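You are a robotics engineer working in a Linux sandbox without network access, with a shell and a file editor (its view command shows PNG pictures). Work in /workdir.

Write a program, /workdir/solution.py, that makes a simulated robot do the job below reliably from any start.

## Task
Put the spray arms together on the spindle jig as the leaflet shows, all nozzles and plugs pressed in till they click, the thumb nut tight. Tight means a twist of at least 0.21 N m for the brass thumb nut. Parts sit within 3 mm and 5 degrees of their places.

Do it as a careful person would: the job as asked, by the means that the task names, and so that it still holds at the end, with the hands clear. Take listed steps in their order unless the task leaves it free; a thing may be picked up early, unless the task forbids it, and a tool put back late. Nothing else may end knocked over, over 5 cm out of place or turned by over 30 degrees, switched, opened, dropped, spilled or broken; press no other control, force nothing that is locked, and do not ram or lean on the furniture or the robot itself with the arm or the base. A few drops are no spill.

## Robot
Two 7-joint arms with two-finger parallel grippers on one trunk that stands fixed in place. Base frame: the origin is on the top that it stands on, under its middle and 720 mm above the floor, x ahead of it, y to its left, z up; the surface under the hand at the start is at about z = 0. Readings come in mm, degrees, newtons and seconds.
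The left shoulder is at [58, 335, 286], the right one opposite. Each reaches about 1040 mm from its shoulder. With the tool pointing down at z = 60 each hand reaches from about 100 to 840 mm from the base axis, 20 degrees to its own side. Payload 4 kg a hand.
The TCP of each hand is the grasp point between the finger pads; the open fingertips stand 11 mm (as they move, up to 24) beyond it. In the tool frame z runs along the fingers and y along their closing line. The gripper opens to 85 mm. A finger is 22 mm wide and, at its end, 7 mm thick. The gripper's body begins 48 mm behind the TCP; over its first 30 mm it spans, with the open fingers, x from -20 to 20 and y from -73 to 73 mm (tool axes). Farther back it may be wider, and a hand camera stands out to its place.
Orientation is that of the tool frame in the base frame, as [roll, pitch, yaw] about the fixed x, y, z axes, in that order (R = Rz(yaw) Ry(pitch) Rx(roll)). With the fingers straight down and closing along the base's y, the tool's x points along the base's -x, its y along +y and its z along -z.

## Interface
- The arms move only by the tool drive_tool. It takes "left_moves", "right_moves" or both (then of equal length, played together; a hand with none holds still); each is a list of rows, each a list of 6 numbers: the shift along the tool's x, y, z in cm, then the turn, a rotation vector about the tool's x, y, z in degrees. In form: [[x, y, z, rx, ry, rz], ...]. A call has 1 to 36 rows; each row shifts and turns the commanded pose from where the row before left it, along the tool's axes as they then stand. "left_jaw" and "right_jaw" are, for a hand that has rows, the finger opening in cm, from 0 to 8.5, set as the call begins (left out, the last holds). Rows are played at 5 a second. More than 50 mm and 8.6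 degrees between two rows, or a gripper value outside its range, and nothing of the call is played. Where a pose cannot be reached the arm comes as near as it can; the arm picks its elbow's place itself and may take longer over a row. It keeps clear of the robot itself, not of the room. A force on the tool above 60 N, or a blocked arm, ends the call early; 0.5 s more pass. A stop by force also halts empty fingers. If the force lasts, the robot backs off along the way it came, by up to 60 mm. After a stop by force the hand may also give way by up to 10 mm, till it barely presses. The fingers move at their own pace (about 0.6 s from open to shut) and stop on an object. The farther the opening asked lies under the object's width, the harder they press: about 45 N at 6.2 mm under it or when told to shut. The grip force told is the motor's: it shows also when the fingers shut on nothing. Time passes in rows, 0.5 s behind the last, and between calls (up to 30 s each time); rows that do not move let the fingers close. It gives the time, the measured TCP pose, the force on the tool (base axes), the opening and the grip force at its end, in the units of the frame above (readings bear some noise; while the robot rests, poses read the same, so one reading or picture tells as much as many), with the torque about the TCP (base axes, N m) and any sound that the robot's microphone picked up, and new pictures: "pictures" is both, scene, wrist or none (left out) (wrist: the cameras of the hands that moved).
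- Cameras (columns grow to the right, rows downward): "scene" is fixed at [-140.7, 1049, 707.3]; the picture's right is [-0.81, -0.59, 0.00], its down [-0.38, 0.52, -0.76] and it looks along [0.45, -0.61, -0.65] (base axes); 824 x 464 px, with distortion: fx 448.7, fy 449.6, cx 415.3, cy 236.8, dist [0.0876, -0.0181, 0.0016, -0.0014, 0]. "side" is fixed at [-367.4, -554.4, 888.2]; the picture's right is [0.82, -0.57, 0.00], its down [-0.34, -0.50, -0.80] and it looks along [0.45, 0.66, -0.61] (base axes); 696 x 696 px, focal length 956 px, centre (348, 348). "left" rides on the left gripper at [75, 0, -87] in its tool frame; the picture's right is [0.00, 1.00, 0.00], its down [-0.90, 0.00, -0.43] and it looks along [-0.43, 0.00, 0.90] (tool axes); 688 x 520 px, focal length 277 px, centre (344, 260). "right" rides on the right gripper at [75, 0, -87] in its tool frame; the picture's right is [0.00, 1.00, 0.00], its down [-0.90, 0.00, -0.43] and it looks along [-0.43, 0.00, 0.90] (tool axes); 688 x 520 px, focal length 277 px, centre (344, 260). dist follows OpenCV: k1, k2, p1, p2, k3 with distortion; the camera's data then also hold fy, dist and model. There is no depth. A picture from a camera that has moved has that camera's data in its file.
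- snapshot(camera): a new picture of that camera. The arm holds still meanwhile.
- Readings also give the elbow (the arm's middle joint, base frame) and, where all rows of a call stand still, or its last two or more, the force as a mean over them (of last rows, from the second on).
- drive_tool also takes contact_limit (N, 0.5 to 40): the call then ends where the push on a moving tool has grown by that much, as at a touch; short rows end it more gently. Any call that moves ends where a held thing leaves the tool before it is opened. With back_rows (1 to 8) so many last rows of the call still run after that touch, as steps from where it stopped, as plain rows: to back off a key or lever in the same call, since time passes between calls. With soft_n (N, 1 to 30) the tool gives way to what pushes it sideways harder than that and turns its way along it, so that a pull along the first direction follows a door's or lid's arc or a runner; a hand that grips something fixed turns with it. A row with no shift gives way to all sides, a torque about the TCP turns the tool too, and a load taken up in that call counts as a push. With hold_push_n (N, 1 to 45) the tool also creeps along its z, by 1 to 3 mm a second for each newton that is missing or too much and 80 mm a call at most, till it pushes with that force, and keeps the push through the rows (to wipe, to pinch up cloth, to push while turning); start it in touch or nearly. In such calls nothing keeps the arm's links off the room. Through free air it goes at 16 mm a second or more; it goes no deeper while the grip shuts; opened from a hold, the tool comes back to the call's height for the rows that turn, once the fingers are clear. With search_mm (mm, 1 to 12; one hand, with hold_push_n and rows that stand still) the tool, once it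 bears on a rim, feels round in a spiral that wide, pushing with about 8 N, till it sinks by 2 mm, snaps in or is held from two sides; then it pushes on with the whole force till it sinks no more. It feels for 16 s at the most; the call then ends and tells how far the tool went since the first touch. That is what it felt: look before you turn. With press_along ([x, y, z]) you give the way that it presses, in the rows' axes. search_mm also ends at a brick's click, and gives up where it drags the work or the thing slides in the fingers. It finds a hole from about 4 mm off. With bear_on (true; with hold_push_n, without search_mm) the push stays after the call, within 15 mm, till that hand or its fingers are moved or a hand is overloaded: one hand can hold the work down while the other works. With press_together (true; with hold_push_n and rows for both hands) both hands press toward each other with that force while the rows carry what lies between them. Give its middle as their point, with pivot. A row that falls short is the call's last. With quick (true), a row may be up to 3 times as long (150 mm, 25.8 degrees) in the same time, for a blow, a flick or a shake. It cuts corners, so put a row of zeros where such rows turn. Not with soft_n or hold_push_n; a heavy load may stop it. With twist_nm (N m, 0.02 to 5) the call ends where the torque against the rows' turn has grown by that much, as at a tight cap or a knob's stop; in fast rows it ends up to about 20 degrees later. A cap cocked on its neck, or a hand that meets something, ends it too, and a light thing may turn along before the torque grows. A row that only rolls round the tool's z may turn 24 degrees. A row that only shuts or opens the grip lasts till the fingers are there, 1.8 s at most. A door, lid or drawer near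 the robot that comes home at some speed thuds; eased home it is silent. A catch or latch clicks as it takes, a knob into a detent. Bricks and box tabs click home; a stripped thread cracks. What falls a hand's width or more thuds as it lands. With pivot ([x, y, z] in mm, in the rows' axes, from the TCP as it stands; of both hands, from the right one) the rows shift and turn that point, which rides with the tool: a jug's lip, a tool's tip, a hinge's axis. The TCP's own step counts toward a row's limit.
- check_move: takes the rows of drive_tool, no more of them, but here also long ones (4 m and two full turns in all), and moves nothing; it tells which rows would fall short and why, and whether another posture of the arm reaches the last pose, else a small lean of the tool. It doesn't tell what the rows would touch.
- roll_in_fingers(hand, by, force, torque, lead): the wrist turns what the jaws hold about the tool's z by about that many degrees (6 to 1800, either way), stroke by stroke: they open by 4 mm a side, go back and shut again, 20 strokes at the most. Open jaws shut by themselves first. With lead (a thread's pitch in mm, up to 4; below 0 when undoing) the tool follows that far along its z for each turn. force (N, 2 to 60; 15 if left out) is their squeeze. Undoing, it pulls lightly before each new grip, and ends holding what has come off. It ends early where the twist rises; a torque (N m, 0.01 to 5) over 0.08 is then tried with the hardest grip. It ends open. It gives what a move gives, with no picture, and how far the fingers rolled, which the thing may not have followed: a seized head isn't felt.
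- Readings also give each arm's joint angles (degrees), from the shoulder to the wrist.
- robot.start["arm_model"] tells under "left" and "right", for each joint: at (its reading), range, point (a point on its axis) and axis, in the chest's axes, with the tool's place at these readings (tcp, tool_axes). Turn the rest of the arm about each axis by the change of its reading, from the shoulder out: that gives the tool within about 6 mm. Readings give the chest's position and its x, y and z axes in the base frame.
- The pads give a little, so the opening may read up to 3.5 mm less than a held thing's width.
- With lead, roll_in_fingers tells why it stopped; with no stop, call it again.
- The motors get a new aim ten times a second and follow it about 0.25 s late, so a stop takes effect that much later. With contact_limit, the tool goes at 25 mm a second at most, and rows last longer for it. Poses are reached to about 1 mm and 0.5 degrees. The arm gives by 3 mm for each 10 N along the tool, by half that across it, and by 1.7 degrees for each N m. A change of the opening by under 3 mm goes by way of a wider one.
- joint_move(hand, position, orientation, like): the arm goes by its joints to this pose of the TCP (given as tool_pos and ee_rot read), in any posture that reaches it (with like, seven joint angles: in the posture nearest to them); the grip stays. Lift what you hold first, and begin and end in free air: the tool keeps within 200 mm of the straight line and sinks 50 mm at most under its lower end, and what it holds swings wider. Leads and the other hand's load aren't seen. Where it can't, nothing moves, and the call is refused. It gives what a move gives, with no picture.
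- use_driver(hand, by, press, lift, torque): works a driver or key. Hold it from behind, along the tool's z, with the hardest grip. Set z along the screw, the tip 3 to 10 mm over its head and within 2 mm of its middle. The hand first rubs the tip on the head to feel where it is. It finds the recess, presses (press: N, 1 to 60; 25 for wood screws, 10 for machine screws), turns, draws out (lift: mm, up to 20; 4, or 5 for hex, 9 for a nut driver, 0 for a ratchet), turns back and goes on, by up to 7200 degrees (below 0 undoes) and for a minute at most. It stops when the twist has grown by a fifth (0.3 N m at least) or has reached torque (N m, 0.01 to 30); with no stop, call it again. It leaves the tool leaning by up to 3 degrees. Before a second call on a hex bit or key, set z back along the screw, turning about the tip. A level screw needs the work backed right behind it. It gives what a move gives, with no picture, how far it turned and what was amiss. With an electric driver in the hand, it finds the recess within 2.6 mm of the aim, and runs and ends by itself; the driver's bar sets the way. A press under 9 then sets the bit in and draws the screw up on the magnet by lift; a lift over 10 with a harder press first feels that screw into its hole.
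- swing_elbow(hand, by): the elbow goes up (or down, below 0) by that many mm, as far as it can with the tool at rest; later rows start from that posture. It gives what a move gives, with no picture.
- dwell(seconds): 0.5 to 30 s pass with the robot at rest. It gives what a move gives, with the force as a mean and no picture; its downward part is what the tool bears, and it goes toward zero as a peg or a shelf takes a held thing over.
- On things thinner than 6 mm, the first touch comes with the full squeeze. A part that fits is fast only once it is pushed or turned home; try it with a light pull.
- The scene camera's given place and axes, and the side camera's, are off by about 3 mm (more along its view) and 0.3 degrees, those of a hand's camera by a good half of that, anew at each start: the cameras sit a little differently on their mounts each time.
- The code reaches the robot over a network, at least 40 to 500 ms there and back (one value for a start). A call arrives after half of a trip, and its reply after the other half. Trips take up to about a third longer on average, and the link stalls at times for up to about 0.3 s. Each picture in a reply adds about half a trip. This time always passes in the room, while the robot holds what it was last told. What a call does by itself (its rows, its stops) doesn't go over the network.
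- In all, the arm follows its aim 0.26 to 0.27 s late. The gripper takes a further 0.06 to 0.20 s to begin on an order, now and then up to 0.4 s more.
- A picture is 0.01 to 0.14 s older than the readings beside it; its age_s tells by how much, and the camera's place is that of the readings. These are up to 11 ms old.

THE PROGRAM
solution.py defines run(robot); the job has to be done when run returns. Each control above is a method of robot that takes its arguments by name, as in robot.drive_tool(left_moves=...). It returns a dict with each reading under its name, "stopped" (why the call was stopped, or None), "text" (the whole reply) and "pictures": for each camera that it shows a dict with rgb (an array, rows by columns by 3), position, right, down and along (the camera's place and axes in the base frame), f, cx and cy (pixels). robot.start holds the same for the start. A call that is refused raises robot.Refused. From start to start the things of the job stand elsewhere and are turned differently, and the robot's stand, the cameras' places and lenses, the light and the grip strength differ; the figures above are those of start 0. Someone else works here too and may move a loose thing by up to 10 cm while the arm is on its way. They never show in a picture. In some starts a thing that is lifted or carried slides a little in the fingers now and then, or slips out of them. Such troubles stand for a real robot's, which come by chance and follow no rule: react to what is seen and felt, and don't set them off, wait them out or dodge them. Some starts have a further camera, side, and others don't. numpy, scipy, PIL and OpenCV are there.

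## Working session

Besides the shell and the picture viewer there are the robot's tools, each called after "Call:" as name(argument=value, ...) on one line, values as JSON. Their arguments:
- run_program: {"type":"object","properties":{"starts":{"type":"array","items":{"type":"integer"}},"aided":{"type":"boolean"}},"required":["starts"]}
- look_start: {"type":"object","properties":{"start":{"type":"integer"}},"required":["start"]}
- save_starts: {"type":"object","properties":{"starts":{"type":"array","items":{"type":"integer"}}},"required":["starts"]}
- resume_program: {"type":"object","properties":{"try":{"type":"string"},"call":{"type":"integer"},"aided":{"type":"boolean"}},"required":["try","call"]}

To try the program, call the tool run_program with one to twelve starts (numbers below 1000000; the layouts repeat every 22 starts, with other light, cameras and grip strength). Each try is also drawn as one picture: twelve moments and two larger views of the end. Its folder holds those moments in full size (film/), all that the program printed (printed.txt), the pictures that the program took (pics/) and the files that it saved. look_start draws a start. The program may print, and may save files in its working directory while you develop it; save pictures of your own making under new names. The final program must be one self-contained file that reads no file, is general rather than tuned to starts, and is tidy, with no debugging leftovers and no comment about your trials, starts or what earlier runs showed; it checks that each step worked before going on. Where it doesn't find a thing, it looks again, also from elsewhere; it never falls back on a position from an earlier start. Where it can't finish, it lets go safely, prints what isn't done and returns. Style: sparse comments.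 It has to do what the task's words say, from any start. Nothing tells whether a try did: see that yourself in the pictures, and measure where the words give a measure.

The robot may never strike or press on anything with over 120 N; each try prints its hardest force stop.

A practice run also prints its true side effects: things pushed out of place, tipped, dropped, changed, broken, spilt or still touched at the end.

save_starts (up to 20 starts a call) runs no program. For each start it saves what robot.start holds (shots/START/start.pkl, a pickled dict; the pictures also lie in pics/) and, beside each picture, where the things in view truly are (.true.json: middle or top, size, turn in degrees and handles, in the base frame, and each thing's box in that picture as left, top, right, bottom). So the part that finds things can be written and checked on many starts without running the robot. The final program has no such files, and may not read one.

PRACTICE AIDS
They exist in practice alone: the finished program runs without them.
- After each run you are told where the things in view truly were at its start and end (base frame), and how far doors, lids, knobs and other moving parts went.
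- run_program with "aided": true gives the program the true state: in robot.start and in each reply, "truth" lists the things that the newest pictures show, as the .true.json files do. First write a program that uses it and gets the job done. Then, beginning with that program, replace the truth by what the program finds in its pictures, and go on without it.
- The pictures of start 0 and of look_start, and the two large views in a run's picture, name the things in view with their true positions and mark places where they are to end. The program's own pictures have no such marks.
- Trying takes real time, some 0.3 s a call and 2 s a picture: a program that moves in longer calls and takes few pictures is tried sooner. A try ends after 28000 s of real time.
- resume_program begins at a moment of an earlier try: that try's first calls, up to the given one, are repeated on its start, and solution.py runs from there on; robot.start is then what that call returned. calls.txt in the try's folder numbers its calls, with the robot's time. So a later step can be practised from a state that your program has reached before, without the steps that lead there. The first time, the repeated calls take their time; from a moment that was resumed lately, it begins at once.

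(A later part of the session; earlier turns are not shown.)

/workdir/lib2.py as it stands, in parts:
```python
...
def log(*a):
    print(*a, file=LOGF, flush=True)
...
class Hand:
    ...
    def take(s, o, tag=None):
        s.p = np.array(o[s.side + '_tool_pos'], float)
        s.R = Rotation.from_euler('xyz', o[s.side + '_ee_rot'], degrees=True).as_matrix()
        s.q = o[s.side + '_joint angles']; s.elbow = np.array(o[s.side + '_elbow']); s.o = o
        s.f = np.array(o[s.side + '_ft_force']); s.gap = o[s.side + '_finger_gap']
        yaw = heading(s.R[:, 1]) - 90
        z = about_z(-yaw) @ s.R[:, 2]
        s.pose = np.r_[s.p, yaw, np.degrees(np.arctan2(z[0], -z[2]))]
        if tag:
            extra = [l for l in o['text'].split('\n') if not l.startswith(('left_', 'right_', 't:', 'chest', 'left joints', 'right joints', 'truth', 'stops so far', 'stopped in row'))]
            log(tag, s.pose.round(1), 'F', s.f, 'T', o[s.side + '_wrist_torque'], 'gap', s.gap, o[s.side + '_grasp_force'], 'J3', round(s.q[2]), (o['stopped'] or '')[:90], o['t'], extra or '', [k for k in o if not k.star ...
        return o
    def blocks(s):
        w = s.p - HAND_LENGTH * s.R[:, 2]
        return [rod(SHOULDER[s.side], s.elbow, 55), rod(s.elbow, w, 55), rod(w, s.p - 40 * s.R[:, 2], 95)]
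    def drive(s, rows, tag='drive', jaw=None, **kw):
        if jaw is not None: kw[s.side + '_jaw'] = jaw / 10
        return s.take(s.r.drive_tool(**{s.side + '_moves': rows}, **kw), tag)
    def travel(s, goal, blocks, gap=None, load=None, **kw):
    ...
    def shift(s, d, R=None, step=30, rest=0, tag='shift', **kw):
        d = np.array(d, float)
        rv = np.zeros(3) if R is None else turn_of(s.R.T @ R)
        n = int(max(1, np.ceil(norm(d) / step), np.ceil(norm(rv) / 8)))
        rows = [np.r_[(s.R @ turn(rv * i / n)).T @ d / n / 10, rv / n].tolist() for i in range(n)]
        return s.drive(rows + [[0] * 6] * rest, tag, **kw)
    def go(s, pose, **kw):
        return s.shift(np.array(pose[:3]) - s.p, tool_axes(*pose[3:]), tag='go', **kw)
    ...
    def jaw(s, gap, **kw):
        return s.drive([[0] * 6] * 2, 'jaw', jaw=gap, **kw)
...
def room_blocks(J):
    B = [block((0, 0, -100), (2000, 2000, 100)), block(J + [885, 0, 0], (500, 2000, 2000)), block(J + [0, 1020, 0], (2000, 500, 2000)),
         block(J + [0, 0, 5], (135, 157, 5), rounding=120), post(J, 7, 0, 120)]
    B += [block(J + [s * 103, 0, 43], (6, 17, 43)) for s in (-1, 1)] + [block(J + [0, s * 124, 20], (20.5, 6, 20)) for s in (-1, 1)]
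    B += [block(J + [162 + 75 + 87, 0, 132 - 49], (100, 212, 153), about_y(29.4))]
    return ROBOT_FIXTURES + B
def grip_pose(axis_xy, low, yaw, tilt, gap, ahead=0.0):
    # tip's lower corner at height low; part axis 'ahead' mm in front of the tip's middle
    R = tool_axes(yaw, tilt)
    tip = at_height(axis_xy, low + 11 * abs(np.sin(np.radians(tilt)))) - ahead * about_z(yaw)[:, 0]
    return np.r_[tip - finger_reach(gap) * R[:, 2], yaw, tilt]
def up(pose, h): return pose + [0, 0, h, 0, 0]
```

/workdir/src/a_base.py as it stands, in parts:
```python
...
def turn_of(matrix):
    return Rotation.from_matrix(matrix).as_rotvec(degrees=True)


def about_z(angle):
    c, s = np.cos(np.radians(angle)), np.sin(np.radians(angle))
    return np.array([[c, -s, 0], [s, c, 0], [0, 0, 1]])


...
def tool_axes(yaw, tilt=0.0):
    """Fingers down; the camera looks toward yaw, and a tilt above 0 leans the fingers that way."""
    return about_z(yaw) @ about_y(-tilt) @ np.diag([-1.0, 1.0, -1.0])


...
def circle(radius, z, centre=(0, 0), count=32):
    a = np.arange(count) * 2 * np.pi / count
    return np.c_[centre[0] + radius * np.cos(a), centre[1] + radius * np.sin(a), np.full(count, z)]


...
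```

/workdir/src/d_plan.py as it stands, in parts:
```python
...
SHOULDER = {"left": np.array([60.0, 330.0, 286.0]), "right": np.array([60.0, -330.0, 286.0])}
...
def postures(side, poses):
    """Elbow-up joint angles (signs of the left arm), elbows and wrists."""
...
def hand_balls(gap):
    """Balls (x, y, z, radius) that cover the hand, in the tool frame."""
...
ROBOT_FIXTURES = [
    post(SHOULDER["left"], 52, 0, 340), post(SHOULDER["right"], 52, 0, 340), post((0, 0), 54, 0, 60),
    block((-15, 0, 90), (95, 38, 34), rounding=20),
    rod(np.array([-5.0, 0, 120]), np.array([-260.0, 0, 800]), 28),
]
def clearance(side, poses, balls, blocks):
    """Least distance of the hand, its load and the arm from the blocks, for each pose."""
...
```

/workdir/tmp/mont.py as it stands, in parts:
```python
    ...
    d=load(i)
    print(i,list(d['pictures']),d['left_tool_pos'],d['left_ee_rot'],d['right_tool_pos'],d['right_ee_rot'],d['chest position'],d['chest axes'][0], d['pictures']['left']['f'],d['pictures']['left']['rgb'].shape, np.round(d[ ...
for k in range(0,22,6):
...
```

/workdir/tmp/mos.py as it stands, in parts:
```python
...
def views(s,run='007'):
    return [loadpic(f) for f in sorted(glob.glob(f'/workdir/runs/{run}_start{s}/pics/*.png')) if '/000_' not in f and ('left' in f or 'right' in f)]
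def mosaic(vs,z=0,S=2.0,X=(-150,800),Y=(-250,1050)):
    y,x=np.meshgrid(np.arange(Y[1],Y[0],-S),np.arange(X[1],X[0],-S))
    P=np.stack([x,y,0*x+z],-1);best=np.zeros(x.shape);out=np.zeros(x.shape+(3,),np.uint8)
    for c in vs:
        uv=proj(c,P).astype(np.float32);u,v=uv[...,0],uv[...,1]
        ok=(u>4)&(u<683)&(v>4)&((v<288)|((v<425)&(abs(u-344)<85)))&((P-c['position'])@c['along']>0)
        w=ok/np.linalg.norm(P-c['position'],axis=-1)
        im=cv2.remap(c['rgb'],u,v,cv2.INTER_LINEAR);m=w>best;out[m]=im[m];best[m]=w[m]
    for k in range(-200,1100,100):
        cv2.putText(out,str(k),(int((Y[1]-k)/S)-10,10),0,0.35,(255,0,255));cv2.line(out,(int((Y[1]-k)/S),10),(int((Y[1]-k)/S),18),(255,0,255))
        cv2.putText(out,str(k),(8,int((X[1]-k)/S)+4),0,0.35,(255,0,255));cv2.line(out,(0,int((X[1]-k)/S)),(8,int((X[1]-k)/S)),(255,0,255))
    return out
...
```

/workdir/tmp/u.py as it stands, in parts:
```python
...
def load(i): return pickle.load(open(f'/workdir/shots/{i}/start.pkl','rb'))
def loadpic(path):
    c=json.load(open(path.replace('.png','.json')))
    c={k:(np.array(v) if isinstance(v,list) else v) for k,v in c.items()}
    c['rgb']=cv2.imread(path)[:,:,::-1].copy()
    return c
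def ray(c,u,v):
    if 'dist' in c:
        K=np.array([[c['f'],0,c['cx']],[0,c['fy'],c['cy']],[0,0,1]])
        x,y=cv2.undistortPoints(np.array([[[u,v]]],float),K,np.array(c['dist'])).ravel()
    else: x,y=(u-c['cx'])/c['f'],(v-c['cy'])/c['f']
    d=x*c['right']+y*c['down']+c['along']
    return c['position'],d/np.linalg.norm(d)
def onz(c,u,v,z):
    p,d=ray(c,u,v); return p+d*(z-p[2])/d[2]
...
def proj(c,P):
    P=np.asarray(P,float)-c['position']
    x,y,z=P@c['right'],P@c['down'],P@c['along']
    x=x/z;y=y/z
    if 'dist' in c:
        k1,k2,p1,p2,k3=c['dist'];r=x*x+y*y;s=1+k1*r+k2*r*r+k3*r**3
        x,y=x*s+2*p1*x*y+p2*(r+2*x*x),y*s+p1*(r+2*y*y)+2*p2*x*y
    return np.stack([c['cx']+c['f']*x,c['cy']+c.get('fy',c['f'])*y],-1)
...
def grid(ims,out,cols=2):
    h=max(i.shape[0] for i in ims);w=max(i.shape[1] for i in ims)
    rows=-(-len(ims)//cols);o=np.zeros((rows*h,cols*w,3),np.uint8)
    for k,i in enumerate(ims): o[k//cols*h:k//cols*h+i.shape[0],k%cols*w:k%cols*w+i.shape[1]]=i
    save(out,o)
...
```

View /workdir/tmp/a.png

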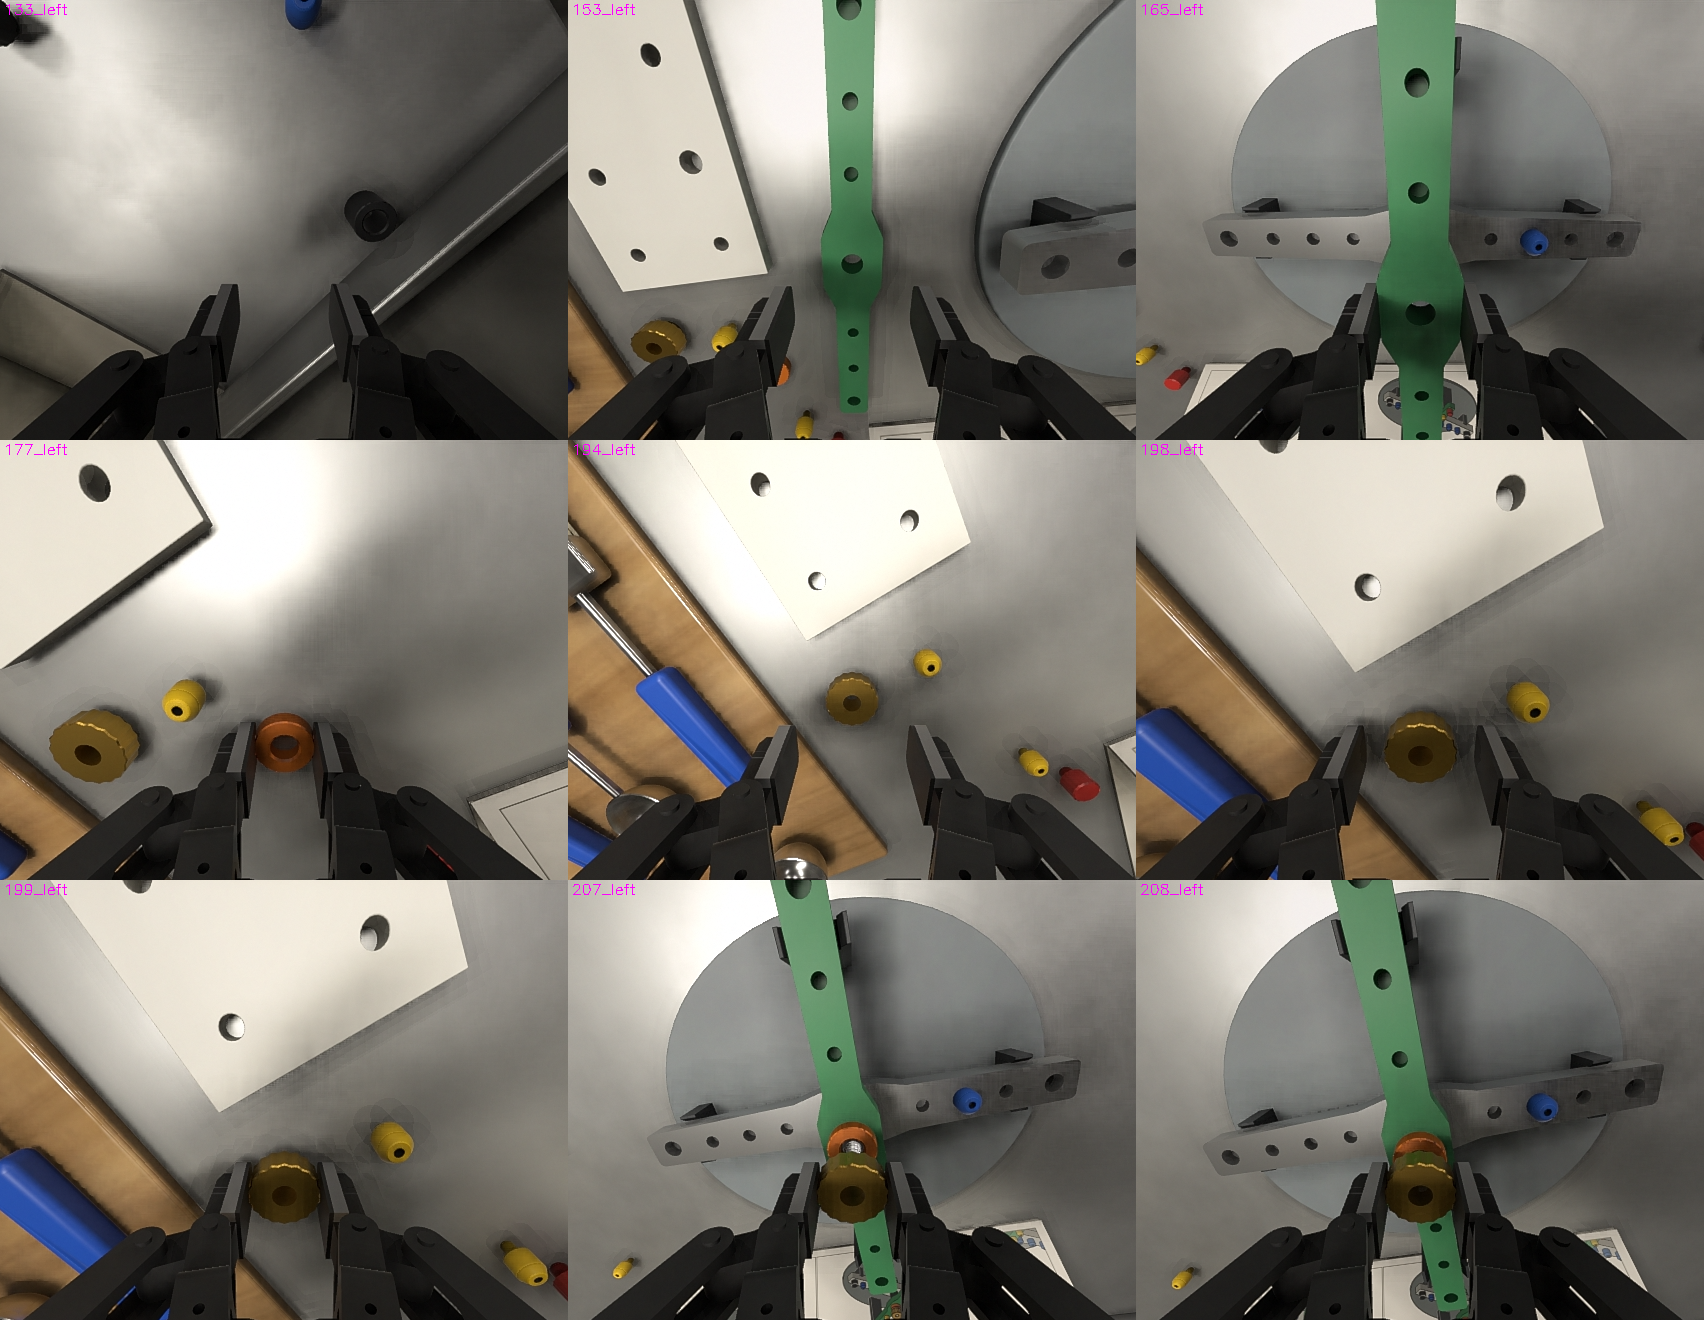

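Call:
resume_program(try="012_start0", call=170)

```text
start 0: the program ran to its end; ended at 520 s after 14 calls; force stops 0; side effects: none; picture: runs/013_start0/film.png
truly, at the start (base frame, mm): wash arm middle [205.0, 538.0, 9.0], turned 4.0 degrees; rinse arm middle [298.0, 86.0, 8.0], turned -8.0 degrees; bearing bush middle [541.0, 581.0, 6.0], turned -140.0 degrees; spacer sleeve middle [609.0, 636.0, 14.0], turned -97.0 degrees; thrust ring middle [385.0, 10.0, 5.0], turned 40.0 degrees; wash nozzle middle [49.0, 638.0, 12.0], turned -171.0 degrees; wash nozzle middle [478.0, 579.0, 12.0], turned 77.0 degrees; wash nozzle middle [537.0, 737.0, 12.0], turned 3.0 degrees; large end plug middle [429.0, 641.0, 12.0], turned -106.0 degrees; wash nozzle middle [118.0, 695.0, 12.0], turned -39.0 degrees; wash nozzle middle [77.0, 744.0, 12.0], turned 91.0 degrees; wash nozzle middle [306.0, 774.0, 12.0], turned 154.0 degrees; large end plug middle [372.0, 741.0, 12.0], turned 174.0 degrees; rinse nozzle middle [343.0, -10.0, 12.0], turned 90.0 degrees; small end plug middle [73.0, -42.0, 12.0], turned 66.0 degrees; small end plug middle [479.0, 47.0, 12.0], turned -89.0 degrees
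truly, at the end (base frame, mm): wash arm middle [295.0, 320.0, 41.0], turned 90.0 degrees; rinse arm middle [295.0, 320.0, 85.0], turned 0.0 degrees; spacer sleeve middle [632.0, 689.0, 14.0], turned -98.0 degrees; thrust ring middle [294.0, 320.0, 97.0], turned 51.0 degrees; wash nozzle middle [49.0, 638.0, 12.0], turned -171.0 degrees; wash nozzle middle [295.0, 399.0, 53.0], turned 106.0 degrees; large end plug middle [429.0, 641.0, 12.0], turned -106.0 degrees; wash nozzle middle [118.0, 695.0, 12.0], turned -39.0 degrees; wash nozzle middle [77.0, 744.0, 12.0], turned 91.0 degrees; wash nozzle middle [306.0, 774.0, 12.0], turned 154.0 degrees; large end plug middle [372.0, 741.0, 12.0], turned 174.0 degrees; rinse nozzle middle [343.0, -10.0, 12.0], turned 90.0 degrees; small end plug middle [73.0, -42.0, 12.0], turned 66.0 degrees; small end plug middle [479.0, 47.0, 12.0], turned -89.0 degrees; rinse nozzle middle [21.0, 214.0, 12.0], turned -74.0 degrees; rinse nozzle middle [444.0, 24.0, 12.0], turned 60.0 degrees
```

```bash
cd /workdir && cut -c1-700 runs/013_start0/log.txt; tail -1 runs/013_start0/calls.txt;  ls runs/013_start0/pics/*.png | xargs -n1 basename | tr '\n' ' '
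```

```text
start [295.9 319.8 137.9 -10.3  -0.1] F [ 0.  -0.6  0.5] T [-0.01, 0.02, -0.03] gap 31.0 42.5 J3 -6 stopped in row 6 (left hand): the force on the tool changed by as much as was asked; the c 309.5  ['stopped in row 6 (left hand)', 'arm_model']
roll [ 294.8  320.1  135.1 -189.8   -0.1] F [-0.4  0.   0.2] T [-0.03, 0.02, -0.04] gap 47.2 0.0 J3 -20  346.4 ['fingers rolled: 540.0', 'strokes: 4'] ['fingers rolled', 'strokes']
roll [294.7 319.9 132.6 -10.2   0.3] F [-0.4  0.2  1. ] T [0.01, -0.02, -0.02] gap 46.7 0.0 J3 -91  385.5 ['fingers rolled: 540.0', 'strokes: 4'] ['fingers rolled', 'strokes']
roll [294.9 320.  130.6 -10.5   0.8] F [ 0.3 -1.   0.6] T [-0.01, 0.01, -0.02] gap 46.7 0.0 J3 -92  432.6 ['fingers rolled: 540.0', 'strokes: 4'] ['fingers rolled', 'strokes']
roll [295.3 319.9 127.8 -11.1   0.9] F [-0.4  0.  -0.2] T [-0.02, -0.01, 0.02] gap 46.7 0.0 J3 -94  480.8 ['fingers rolled: 540.0', 'strokes: 4'] ['fingers rolled', 'strokes']
roll [295.4 319.6 128.3 -25.8   0.9] F [-0.3 -0.1  1.1] T [0.01, 0.03, 0.01] gap 46.1 0.1 J3 -96 the twist at the wrist rose to the torque asked for 493.9 ['fingers rolled: 11.0', 'strokes: 2', 'stopped: the twist at the wrist rose to the torque asked for'] ['fingers rolled', 'strokes']
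roll [295.7 319.5 127.9 -27.8   0.8] F [ 0.5 -0.5  0.4] T [-0.01, 0.01, 0.03] gap 46.1 0.0 J3 -97 the twist at the wrist rose to the torque asked for 506.8 ['fingers rolled: 1.0', 'strokes: 2', 'stopped: the twist at the wrist rose to the torque asked for'] ['fingers rolled', 'strokes']
roll [295.8 319.3 127.8 -29.3   0.7] F [ 0.5 -0.1  0. ] T [-0.03, 0.0, -0.01] gap 46.1 0.2 J3 -97 the twist at the wrist rose to the torque asked for 519.5 ['fingers rolled: 0.0', 'strokes: 2', 'stopped: the twist at the wrist rose to the torque asked for'] ['fingers rolled', 'strokes']
184 519.8 s snapshot
209_left.png 212_left.png 215_left.png 218_left.png 221_left.png 223_left.png 226_left.png 228_left.png 
```

```bash
cd /workdir
grep -h -o '"name": "wash nozzle", "centre": \[[^]]*\]' shots/7/pics/*.true.json | sort -u
cat > exp6.py <<'E'
def run(robot):
    L, R = Hand(robot, 'left'), Hand(robot, 'right')
    J = np.array([345, 270, 0.]); room = room_blocks(J)
    R.travel((380, -420, 300, -120, 0), room + L.blocks())
    room += R.blocks()
    b = 49
    def pose(r, yaw, tilt, z=0): return up(grip_pose(SHOULDER['left'][:2] + r * about_z(b)[:2, 0], 10.5, b + yaw, tilt, 16, -7), z)
    L.travel(pose(170, 200, 40, 70), room, jaw=26, gap=26, pictures='wrist')
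    def check(g):
        rv = turn_of(L.R.T @ tool_axes(*g[3:]))
        o = robot.check_move(left_moves=[np.r_[L.R.T @ (g[:3] - L.p) / 10, rv].tolist()])
        return o['text']
    for yaw, tilt in ((200, 40), (200, 50), (160, 40), (230, 40), (230, 50), (200, 30)):
        for r in (110, 100, 90, 80, 75, 70, 65, 60):
            g = pose(r, yaw, tilt)
            log(yaw, tilt, r, clearance('left', g[None], hand_balls(26), ROBOT_FIXTURES).round(1), postures('left', g[None])[0][0].round(), check(g)[:230])
E
cat src/a_base.py src/d_plan.py lib2.py exp6.py > solution.py
```

```text
"name": "wash nozzle", "centre": [106.0, 383.0, 12.0]
"name": "wash nozzle", "centre": [165.0, 587.0, 12.0]
"name": "wash nozzle", "centre": [170.0, 270.0, 12.0]
"name": "wash nozzle", "centre": [212.0, 717.0, 12.0]
"name": "wash nozzle", "centre": [341.0, 705.0, 12.0]
"name": "wash nozzle", "centre": [499.0, 642.0, 12.0]
```

Call:
run_program(starts=[7])

```text
start 7: the program ran to its end; ended at 20 s after 50 calls; force stops 0; side effects: none; picture: runs/014_start7/film.png
truly, at the start (base frame, mm): wash arm middle [207.0, 506.0, 9.0], turned 177.0 degrees; rinse arm middle [331.0, 56.0, 8.0], turned 1.0 degrees; bearing bush middle [609.0, 632.0, 6.0], turned -177.0 degrees; spacer sleeve middle [470.0, 580.0, 14.0], turned -170.0 degrees; thrust ring middle [443.0, -19.0, 5.0], turned -77.0 degrees; wash nozzle middle [212.0, 717.0, 12.0], turned -142.0 degrees; wash nozzle middle [165.0, 587.0, 12.0], turned 55.0 degrees; wash nozzle middle [106.0, 383.0, 12.0], turned 3.0 degrees; large end plug middle [534.0, 572.0, 12.0], turned 69.0 degrees; wash nozzle middle [170.0, 270.0, 12.0], turned 49.0 degrees; wash nozzle middle [499.0, 642.0, 12.0], turned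 -66.0 degrees; wash nozzle middle [341.0, 705.0, 12.0], turned 153.0 degrees; large end plug middle [663.0, 510.0, 12.0], turned -74.0 degrees; rinse nozzle middle [137.0, 163.0, 12.0], turned -8.0 degrees; small end plug middle [53.0, -129.0, 12.0], turned 147.0 degrees; small end plug middle [135.0, 43.0, 12.0], turned -94.0 degrees
truly, at the end (base frame, mm): wash arm middle [207.0, 506.0, 9.0], turned 177.0 degrees; rinse arm middle [331.0, 56.0, 8.0], turned 1.0 degrees; bearing bush middle [609.0, 632.0, 6.0], turned -177.0 degrees; spacer sleeve middle [470.0, 580.0, 14.0], turned -170.0 degrees; thrust ring middle [443.0, -19.0, 5.0], turned -77.0 degrees; wash nozzle middle [212.0, 717.0, 12.0], turned -142.0 degrees; wash nozzle middle [165.0, 587.0, 12.0], turned 55.0 degrees; wash nozzle middle [106.0, 383.0, 12.0], turned 3.0 degrees; large end plug middle [534.0, 572.0, 12.0], turned 69.0 degrees; wash nozzle middle [170.0, 270.0, 12.0], turned 49.0 degrees; wash nozzle middle [499.0, 642.0, 12.0], turned -66.0 degrees; wash nozzle middle [341.0, 705.0, 12.0], turned 153.0 degrees; large end plug middle [663.0, 510.0, 12.0], turned -74.0 degrees; rinse nozzle middle [137.0, 163.0, 12.0], turned -8.0 degrees; small end plug middle [53.0, -129.0, 12.0], turned 147.0 degrees; small end plug middle [135.0, 43.0, 12.0], turned -94.0 degrees
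```

```bash
cd /workdir && cut -c1-260 runs/014_start7/log.txt
```

```text
clear 160.7 [38.]
travel [ 379.4 -419.7  299.4 -119.9   -0. ] F [ 0.1 -1.2  0.4] T [-0.05, -0.01, -0.01] gap 84.9 0.1 J3 32  4.0  
clear 73.0 [21.]
travel [ 174.8  466.8  106.5 -111.    40.2] F [ 0.  -0.3  0.1] T [-0.02, -0.03, 0.02] gap 25.7 0.0 J3 19  8.2  
200 40 110 [37.7] [-62.  44.   0. 132.  -6.  43.  -1.] every row is in reach
200 40 100 [27.9] [-63.  44.   0. 134.  -6.  42.  -0.] every row is in reach
200 40 90 [18.1] [-63.  44.   0. 136.  -6.  40.  -0.] every row is in reach
200 40 80 [8.4] [-63.  44.   0. 138.  -6.  38.   0.] every row is in reach
200 40 75 [3.5] [-64.  44.   0. 138.  -6.  37.   0.] every row is in reach
200 40 70 [-1.3] [-64.  44.   0. 139.  -5.  36.   1.] every row is in reach
200 40 65 [-6.] [-64.  44.   0. 140.  -5.  35.   1.] left hand would fall short: row 1 (row 1: the arm would meet the robot's body; short by 16.0 mm and 0.0 degrees; no clear posture reaches the last pose from here)
200 40 60 [-10.7] [-65.  45.   0. 141.  -5.  34.   1.] left hand would fall short: row 1 (row 1: the arm would meet the robot's body; short by 22.0 mm and 0.0 degrees; no clear posture reaches the last pose from here)
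200 50 110 [39.1] [-63.  52.   0. 124.  -6.  54.  -1.] every row is in reach
200 50 100 [29.3] [-63.  52.   0. 126.  -5.  53.  -0.] every row is in reach
200 50 90 [19.5] [-64.  52.   0. 128.  -5.  51.  -0.] every row is in reach
200 50 80 [9.8] [-64.  52.   0. 129.  -5.  49.   0.] every row is in reach
200 50 75 [4.9] [-64.  52.   0. 130.  -5.  48.   0.] every row is in reach
200 50 70 [0.1] [-65.  52.   0. 131.  -5.  47.   0.] every row is in reach
200 50 65 [-4.6] [-65.  52.   0. 132.  -4.  46.   0.] left hand would fall short: row 1 (row 1: the arm would meet the robot's body; short by 14.0 mm and 1.0 degrees; no clear posture reaches the last pose from here; it does with the tool turned by [14.0, -5.0
200 50 60 [-9.3] [-65.  52.   0. 133.  -4.  46.   0.] left hand would fall short: row 1 (row 1: the arm would meet the robot's body; short by 20.0 mm and 2.0 degrees; no clear posture reaches the last pose from here)
160 40 110 [37.7] [-36.  44.   0. 132.   6.  43.   1.] every row is in reach
160 40 100 [27.9] [-35.  44.   0. 134.   6.  42.   0.] every row is in reach
160 40 90 [18.1] [-35.  44.   0. 136.   6.  40.   0.] every row is in reach
160 40 80 [8.4] [-35.  44.   0. 138.   6.  38.  -0.] every row is in reach
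160 40 75 [3.5] [-34.  44.   0. 138.   6.  37.  -0.] every row is in reach
160 40 70 [-1.3] [-34.  44.   0. 139.   5.  36.  -1.] left hand would fall short: row 1 (row 1: the arm would meet the robot's body; short by 5.0 mm and 2.0 degrees; no clear posture reaches the last pose from here; it does with the tool turned by [-2.0, -13.0
160 40 65 [-6.] [-34.  44.   0. 140.   5.  35.  -1.] left hand would fall short: row 1 (row 1: the arm would meet the robot's body; short by 17.0 mm and 5.0 degrees; no clear posture reaches the last pose from here)
160 40 60 [-10.7] [-33.  45.   0. 141.   5.  34.  -1.] left hand would fall short: row 1 (row 1: the arm would meet the robot's body; short by 23.0 mm and 7.0 degrees; no clear posture reaches the last pose from here)
230 40 110 [31.8] [-82.  44.   0. 136. -17.  40.   0.] every row is in reach
230 40 100 [21.9] [-83.  44.   0. 138. -16.  38.   1.] every row is in reach
230 40 90 [11.9] [-84.  44.   0. 139. -16.  36.   2.] every row is in reach
230 40 80 [1.9] [-86.  44.   0. 141. -15.  35.   2.] every row is in reach
230 40 75 [-3.1] [-86.  45.   0. 141. -15.  34.   2.] left hand would fall short: row 1 (row 1: the arm would meet the robot's body; short by 8.0 mm and 2.0 degrees; no clear posture reaches the last pose from here)
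230 40 70 [-8.1] [-87.  45.   0. 142. -14.  33.   3.] left hand would fall short: row 1 (row 1: the arm would meet the robot's body; short by 17.0 mm and 4.0 degrees; no clear posture reaches the last pose from here)
230 40 65 [-13.1] [-88.  45.   0. 143. -14.  32.   3.] left hand would fall short: row 1 (row 1: the arm would meet the robot's body; short by 24.0 mm and 5.0 degrees; no clear posture reaches the last pose from here)
230 40 60 [-18.1] [-88.  45.   0. 144. -13.  32.   3.] left hand would fall short: row 1 (row 1: the arm would meet the robot's body; short by 29.0 mm and 6.0 degrees; no clear posture reaches the last pose from here)
230 50 110 [32.8] [-84.  52.   0. 128. -15.  50.  -0.] every row is in reach
230 50 100 [22.8] [-85.  52.   0. 130. -14.  49.   0.] every row is in reach
230 50 90 [12.8] [-86.  52.   0. 131. -13.  47.   1.] every row is in reach
230 50 80 [2.8] [-87.  52.   0. 133. -12.  46.   1.] every row is in reach
230 50 75 [-2.2] [-88.  52.   0. 133. -12.  45.   1.] left hand would fall short: row 1 (row 1: the arm would meet the robot's body; short by 10.0 mm and 3.0 degrees; no clear posture reaches the last pose from here; it does with the tool turned by [15.0, 2.0,
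230 50 70 [-7.1] [-89.  52.   0. 134. -11.  44.   2.] left hand would fall short: row 1 (row 1: the arm would meet the robot's body; short by 16.0 mm and 4.0 degrees; no clear posture reaches the last pose from here)
230 50 65 [-12.1] [-89.  52.   0. 135. -11.  43.   2.] left hand would fall short: row 1 (row 1: the arm would meet the robot's body; short by 22.0 mm and 5.0 degrees; no clear posture reaches the last pose from here)
230 50 60 [-17.1] [-90.  52.   0. 135. -10.  43.   2.] left hand would fall short: row 1 (row 1: the arm would meet the robot's body; short by 29.0 mm and 7.0 degrees; no clear posture reaches the last pose from here)
200 30 110 [36.6] [-61.  38.   0. 141.  -8.  32.  -0.] every row is in reach
200 30 100 [26.7] [-61.  38.   0. 143.  -8.  30.   0.] every row is in reach
200 30 90 [16.9] [-62.  38.   0. 144.  -8.  28.   1.] every row is in reach
200 30 80 [7.2] [-62.  38.   0. 146.  -8.  26.   1.] every row is in reach
200 30 75 [2.4] [-63.  38.   0. 147.  -7.  25.   1.] every row is in reach
200 30 70 [-2.4] [-63.  38.   0. 148.  -7.  24.   2.] left hand would fall short: row 1 (row 1: joint 4 at its end (1 is at the shoulder); short by 13.0 mm and 1.0 degrees; no clear posture reaches the last pose from here)
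200 30 65 [-7.2] [-63.  38.   0. 149.  -7.  23.   2.] left hand would fall short: row 1 (row 1: joint 4 at its end (1 is at the shoulder); short by 17.0 mm and 1.0 degrees; no clear posture reaches the last pose from here)
200 30 60 [-11.9] [-64.  38.   0. 150.  -7.  22.   2.] left hand would fall short: row 1 (row 1: the arm would meet the robot's body; short by 23.0 mm and 2.0 degrees; no clear posture reaches the last pose from here)
```

```bash
cd /workdir && cat > exp7.py <<'E'
def run(robot):
    L = Hand(robot, 'left')
    c = np.array([294.6, 398.7, 90, -90, 0])
    def above(d):
        g = c + [*d, 0, 0, 0]
        L.go(up(g, 8), jaw=0); L.go(up(g, 2)); L.go(g)
    for d in ((1, 0), (1.5, 0), (2, 0), (3, 0), (0, 1.5), (0, 2.2), (0, 3)):
        above(d); log('start off', (L.p - c[:3])[:2])
        L.shift((0, 0, -10), step=1, contact_limit=3, tag='touch')
    above((2.5, -1.5)); log('start off', (L.p - c[:3])[:2])
    L.shift((0, 0, -10), step=1, contact_limit=3, tag='touch')
    L.drive([[0] * 6] * 5, 'search', hold_push_n=20, search_mm=5)
    L.shift((0, 0, 0), rest=2)
    L.jaw(28); L.shift((0, 0, 50), pictures='wrist')
E
cat src/a_base.py src/d_plan.py lib2.py exp7.py > solution.py
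```

```text
(no output)
```

Call:
resume_program(try="009_start0", call=74)

```text
start 0: the program ran to its end; ended at 185 s after 36 calls; force stops 0; side effects: none; picture: runs/015_start0/film.png
truly, at the start (base frame, mm): wash arm middle [205.0, 538.0, 9.0], turned 4.0 degrees; rinse arm middle [298.0, 86.0, 8.0], turned -8.0 degrees; bearing bush middle [541.0, 581.0, 6.0], turned -140.0 degrees; spacer sleeve middle [609.0, 636.0, 14.0], turned -97.0 degrees; thrust ring middle [385.0, 10.0, 5.0], turned 40.0 degrees; wash nozzle middle [49.0, 638.0, 12.0], turned -171.0 degrees; wash nozzle middle [478.0, 579.0, 12.0], turned 77.0 degrees; wash nozzle middle [537.0, 737.0, 12.0], turned 3.0 degrees; large end plug middle [429.0, 641.0, 12.0], turned -106.0 degrees; wash nozzle middle [118.0, 695.0, 12.0], turned -39.0 degrees; wash nozzle middle [77.0, 744.0, 12.0], turned 91.0 degrees; wash nozzle middle [306.0, 774.0, 12.0], turned 154.0 degrees; large end plug middle [372.0, 741.0, 12.0], turned 174.0 degrees; rinse nozzle middle [343.0, -10.0, 12.0], turned 90.0 degrees; small end plug middle [73.0, -42.0, 12.0], turned 66.0 degrees; small end plug middle [479.0, 47.0, 12.0], turned -89.0 degrees
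truly, at the end (base frame, mm): wash arm middle [296.0, 319.0, 41.0], turned 90.0 degrees; rinse arm middle [298.0, 86.0, 8.0], turned -8.0 degrees; bearing bush middle [295.0, 320.0, 26.0], turned 100.0 degrees; spacer sleeve middle [609.0, 636.0, 14.0], turned -97.0 degrees; thrust ring middle [385.0, 10.0, 5.0], turned 40.0 degrees; wash nozzle middle [49.0, 638.0, 12.0], turned -171.0 degrees; wash nozzle middle [296.0, 399.0, 53.0], turned 105.0 degrees; large end plug middle [429.0, 641.0, 12.0], turned -106.0 degrees; wash nozzle middle [118.0, 695.0, 12.0], turned -39.0 degrees; wash nozzle middle [77.0, 744.0, 12.0], turned 91.0 degrees; wash nozzle middle [306.0, 774.0, 12.0], turned 154.0 degrees; large end plug middle [372.0, 741.0, 12.0], turned 174.0 degrees; rinse nozzle middle [343.0, -10.0, 12.0], turned 90.0 degrees; small end plug middle [73.0, -42.0, 12.0], turned 66.0 degrees; small end plug middle [479.0, 47.0, 12.0], turned -89.0 degrees; rinse nozzle middle [98.0, 74.0, 12.0], turned -142.0 degrees
```

```bash
cd /workdir && grep -v '^go' runs/015_start0/log.txt | sed 's/(left hand): the force on the tool changed by as much as was asked; the//' | cut -c1-500
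```

```text
start off [0.6 0.9]
touch [295.5 398.9  82.7 -90.1  -0.1] F [-0.3  0.1 -0.7] T [-0.03, 0.01, 0.04] gap 16.3 33.1 J3 -19 stopped in row 9  c 135.1  ['stopped in row 9 (left hand)']
start off [ 0.1 -0.4]
touch [295.8 398.3  83.  -90.1  -0. ] F [ 0.6 -0.8  0.2] T [0.03, 0.01, 0.01] gap 16.3 32.9 J3 -18 stopped in row 9  c 141.0  ['stopped in row 9 (left hand)']
start off [1.5 0.5]
touch [296.  398.5  83.4 -90.1  -0. ] F [ 0.1 -0.4 -0.6] T [-0.02, 0.0, -0.01] gap 16.3 32.9 J3 -18 stopped in row 9  c 146.9  ['stopped in row 9 (left hand)']
start off [2.8 0.3]
touch [297.1 399.7  85.8 -89.6   0.4] F [ 1.5 -0.4  0.6] T [-0.02, 0.0, -0.02] gap 16.3 32.7 J3 -19 stopped in row 6  c 152.3  ['stopped in row 6 (left hand)']
start off [0.1 1.3]
touch [294.6 399.8  83.  -90.1  -0. ] F [ 0.4 -0.4 -0.2] T [-0.01, 0.01, -0.01] gap 16.3 33.6 J3 -17 stopped in row 10   158.5  ['stopped in row 10 (left hand)']
start off [-0.5  2.3]
touch [294.8 400.3  83.8 -89.6   0. ] F [0.2 0.1 1.1] T [-0.02, 0.02, -0.01] gap 16.3 32.7 J3 -17 stopped in row 8  c 164.1  ['stopped in row 8 (left hand)']
start off [1.  3.4]
touch [295.5 400.9  85.  -90.1   0.1] F [ 0.1 -0.7 -0.1] T [-0.03, 0.0, 0.02] gap 16.3 32.8 J3 -17 stopped in row 7  c 169.5  ['stopped in row 7 (left hand)']
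start off [ 2.1 -1.4]
touch [297.  397.3  84.5 -90.2   0.1] F [-0.4  0.   0.7] T [0.0, -0.04, -0.04] gap 16.3 33.0 J3 -17 stopped in row 8  c 175.2  ['stopped in row 8 (left hand)']
search [296.  397.5  75.7 -90.1  -0.6] F [-0.1  0.1  2.5] T [0.05, -0.01, 0.03] gap 16.3 33.1 J3 -14 stopped in row 5 (left hand): it sank and bears again, or is held from two sides; the comm 180.2 ['the left tool went since the first touch: [-1.3, 0.2, -8.5]', 'heard: snap'] ['the left tool went since the first touch', 'heard', 'stopped in row 5 (left hand)']
shift [296.  397.6  75.8 -90.1  -0.6] F [ 0.4 -0.5  1. ] T [0.02, -0.02, 0.04] gap 15.7 33.3 J3 -14  181.7  
jaw [296.  397.6  75.7 -90.1  -0.6] F [0.9 0.1 0.4] T [-0.01, -0.03, 0.01] gap 28.4 0.1 J3 -14  183.4  
shift [296.3 398.2 126.  -90.2  -0.7] F [-0.4  0.  -1.1] T [0.03, 0.0, 0.03] gap 28.4 0.1 J3 -19  184.7  
```

```bash
cd /workdir
cd tmp && python - <<'E'
from mos import *
import pickle
P=np.array([[load(i)[h+'_tool_pos'] for h in('left','right')] for i in range(22)]);print(P.min(0),P.max(0), {tuple(np.round(load(i)['left_ee_rot'])%360) for i in range(22)})
vs=views(0)
def rect(c,X,Y,z,S):
    x,y=np.meshgrid(np.arange(X[0],X[1],1/S),np.arange(Y[1],Y[0],-1/S))
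    uv=proj(c,np.stack([x,y,0*x+z],-1)).astype(np.float32);im=cv2.remap(c['rgb'],uv[...,0],uv[...,1],cv2.INTER_CUBIC)
    st=20
    for k in range(-(-X[0]//st)*st,X[1],st): cv2.line(im,(int((k-X[0])*S),0),(int((k-X[0])*S),8),(255,0,255));cv2.putText(im,str(k),(int((k-X[0])*S)-10,18),0,0.33,(255,0,255))
    for k in range(-(-Y[0]//st)*st,Y[1],st): cv2.line(im,(0,int((Y[1]-k)*S)),(8,int((Y[1]-k)*S)),(255,0,255));cv2.putText(im,str(k),(10,int((Y[1]-k)*S)+4),0,0.33,(255,0,255))
    return im
a=loadpic('../start0/pics/000_side.png')['rgb']
grid([rect(vs[3],(140,370),(585,735),13,3),rect(vs[1],(130,360),(-130,50),13,3),a[:540],vs[5]['rgb']],'a.png',2)
E
```

```text
[[6.220e+01 4.425e+02 3.146e+02]
 [3.688e+02 1.000e-01 2.806e+02]] [[455.5 680.  410.6]
 [453.6  81.7 392.1]] {(np.float64(180.0), np.float64(0.0), np.float64(180.0))}
```

View /workdir/tmp/a.png

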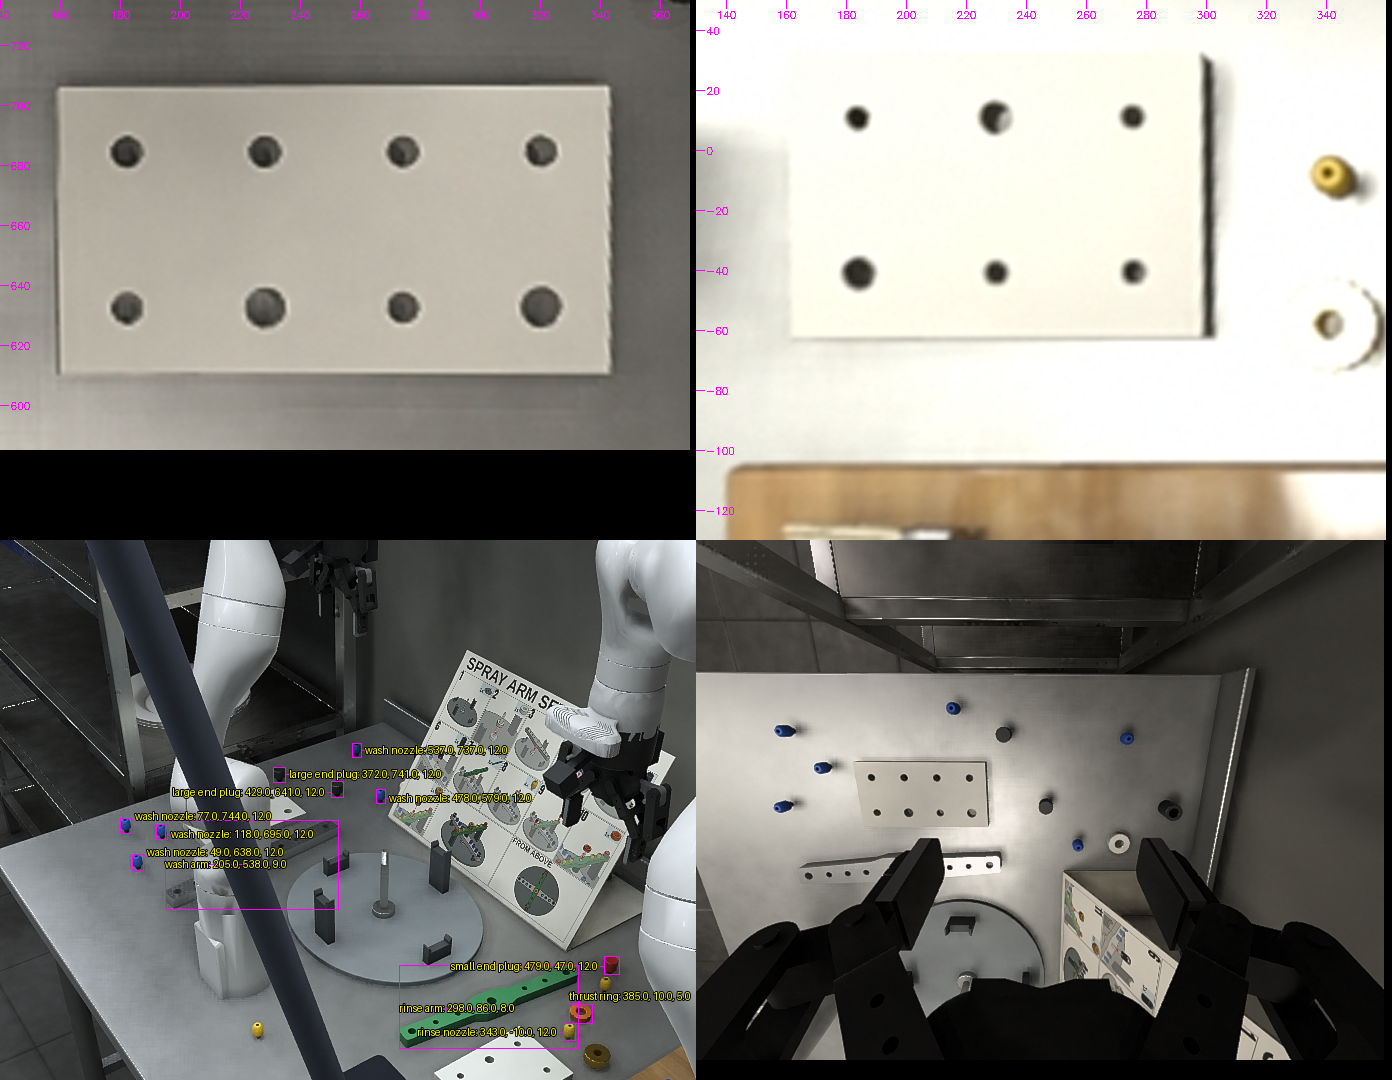

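```bash
cd /workdir/tmp && python - <<'E'
from mos import *
vs=views(0)
def plane(c,P):
    uv=proj(c,P).astype(np.float32);ok=((P-c['position'])@c['along']>10)
    return cv2.remap(c['rgb'],uv[...,0],uv[...,1],cv2.INTER_LINEAR)*ok[...,None]
ims=[]
for y in (840,860,880,900,920):
    x,z=np.meshgrid(np.arange(100,760,1.),np.arange(300,-300,-1.))
    P=np.stack([x,0*x+y,z],-1)
    a,b=[plane(vs[k],P).mean(2) for k in (4,5)]
    im=(255*(np.dstack([a,b,b])/255)**.5).astype(np.uint8).copy();cv2.putText(im,str(y),(10,30),0,1,(255,255,0),2);ims.append(im)
sc=load(0)['pictures']['scene'];sc={k:(np.array(v) if isinstance(v,list) else v) for k,v in sc.items()}
im=cv2.resize(sc['rgb'],None,fx=1.3,fy=1.3)[:,:660].copy()
for y in (860,900):
  for x in (200,240):
    for p in proj(sc,np.array([[x,y,z] for z in range(-200,700,25)])): cv2.circle(im,tuple((p*1.3).astype(int)),1,(255,0,0) if y==860 else (0,255,0),-1)
ims.append(im)
grid(ims,'a.png',3)
# upstand highlight
for k,(u,v) in ((5,(538,230)),(6,(553,60))):
    c=vs[k];row=c['rgb'][v,u-20:u+20].mean(1);uu=u-20+row.argmax();p,d=ray(c,uu,v);print(k,uu,[ (z,(p+d*(z-p[2])/d[2]).round()[0]) for z in (0,40,60,80,100)])
c=vs[3];print(onz(vs[5],510,230,0))
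c=vs[2];row=c['rgb'][250,600:688].mean(1);p,d=ray(c,600+row.argmax(),250);print([ (z,(p+d*(z-p[2])/d[2]).round()[0]) for z in (0,40,60,80,100)])
E
```

```text
5 532 [(0, np.float64(692.0)), (40, np.float64(665.0)), (60, np.float64(651.0)), (80, np.float64(638.0)), (100, np.float64(624.0))]
6 546 [(0, np.float64(690.0)), (40, np.float64(665.0)), (60, np.float64(652.0)), (80, np.float64(639.0)), (100, np.float64(626.0))]
[ 6.60562647e+02  6.95253972e+02 -5.68434189e-14]
[(0, np.float64(591.0)), (40, np.float64(551.0)), (60, np.float64(532.0)), (80, np.float64(512.0)), (100, np.float64(492.0))]
```

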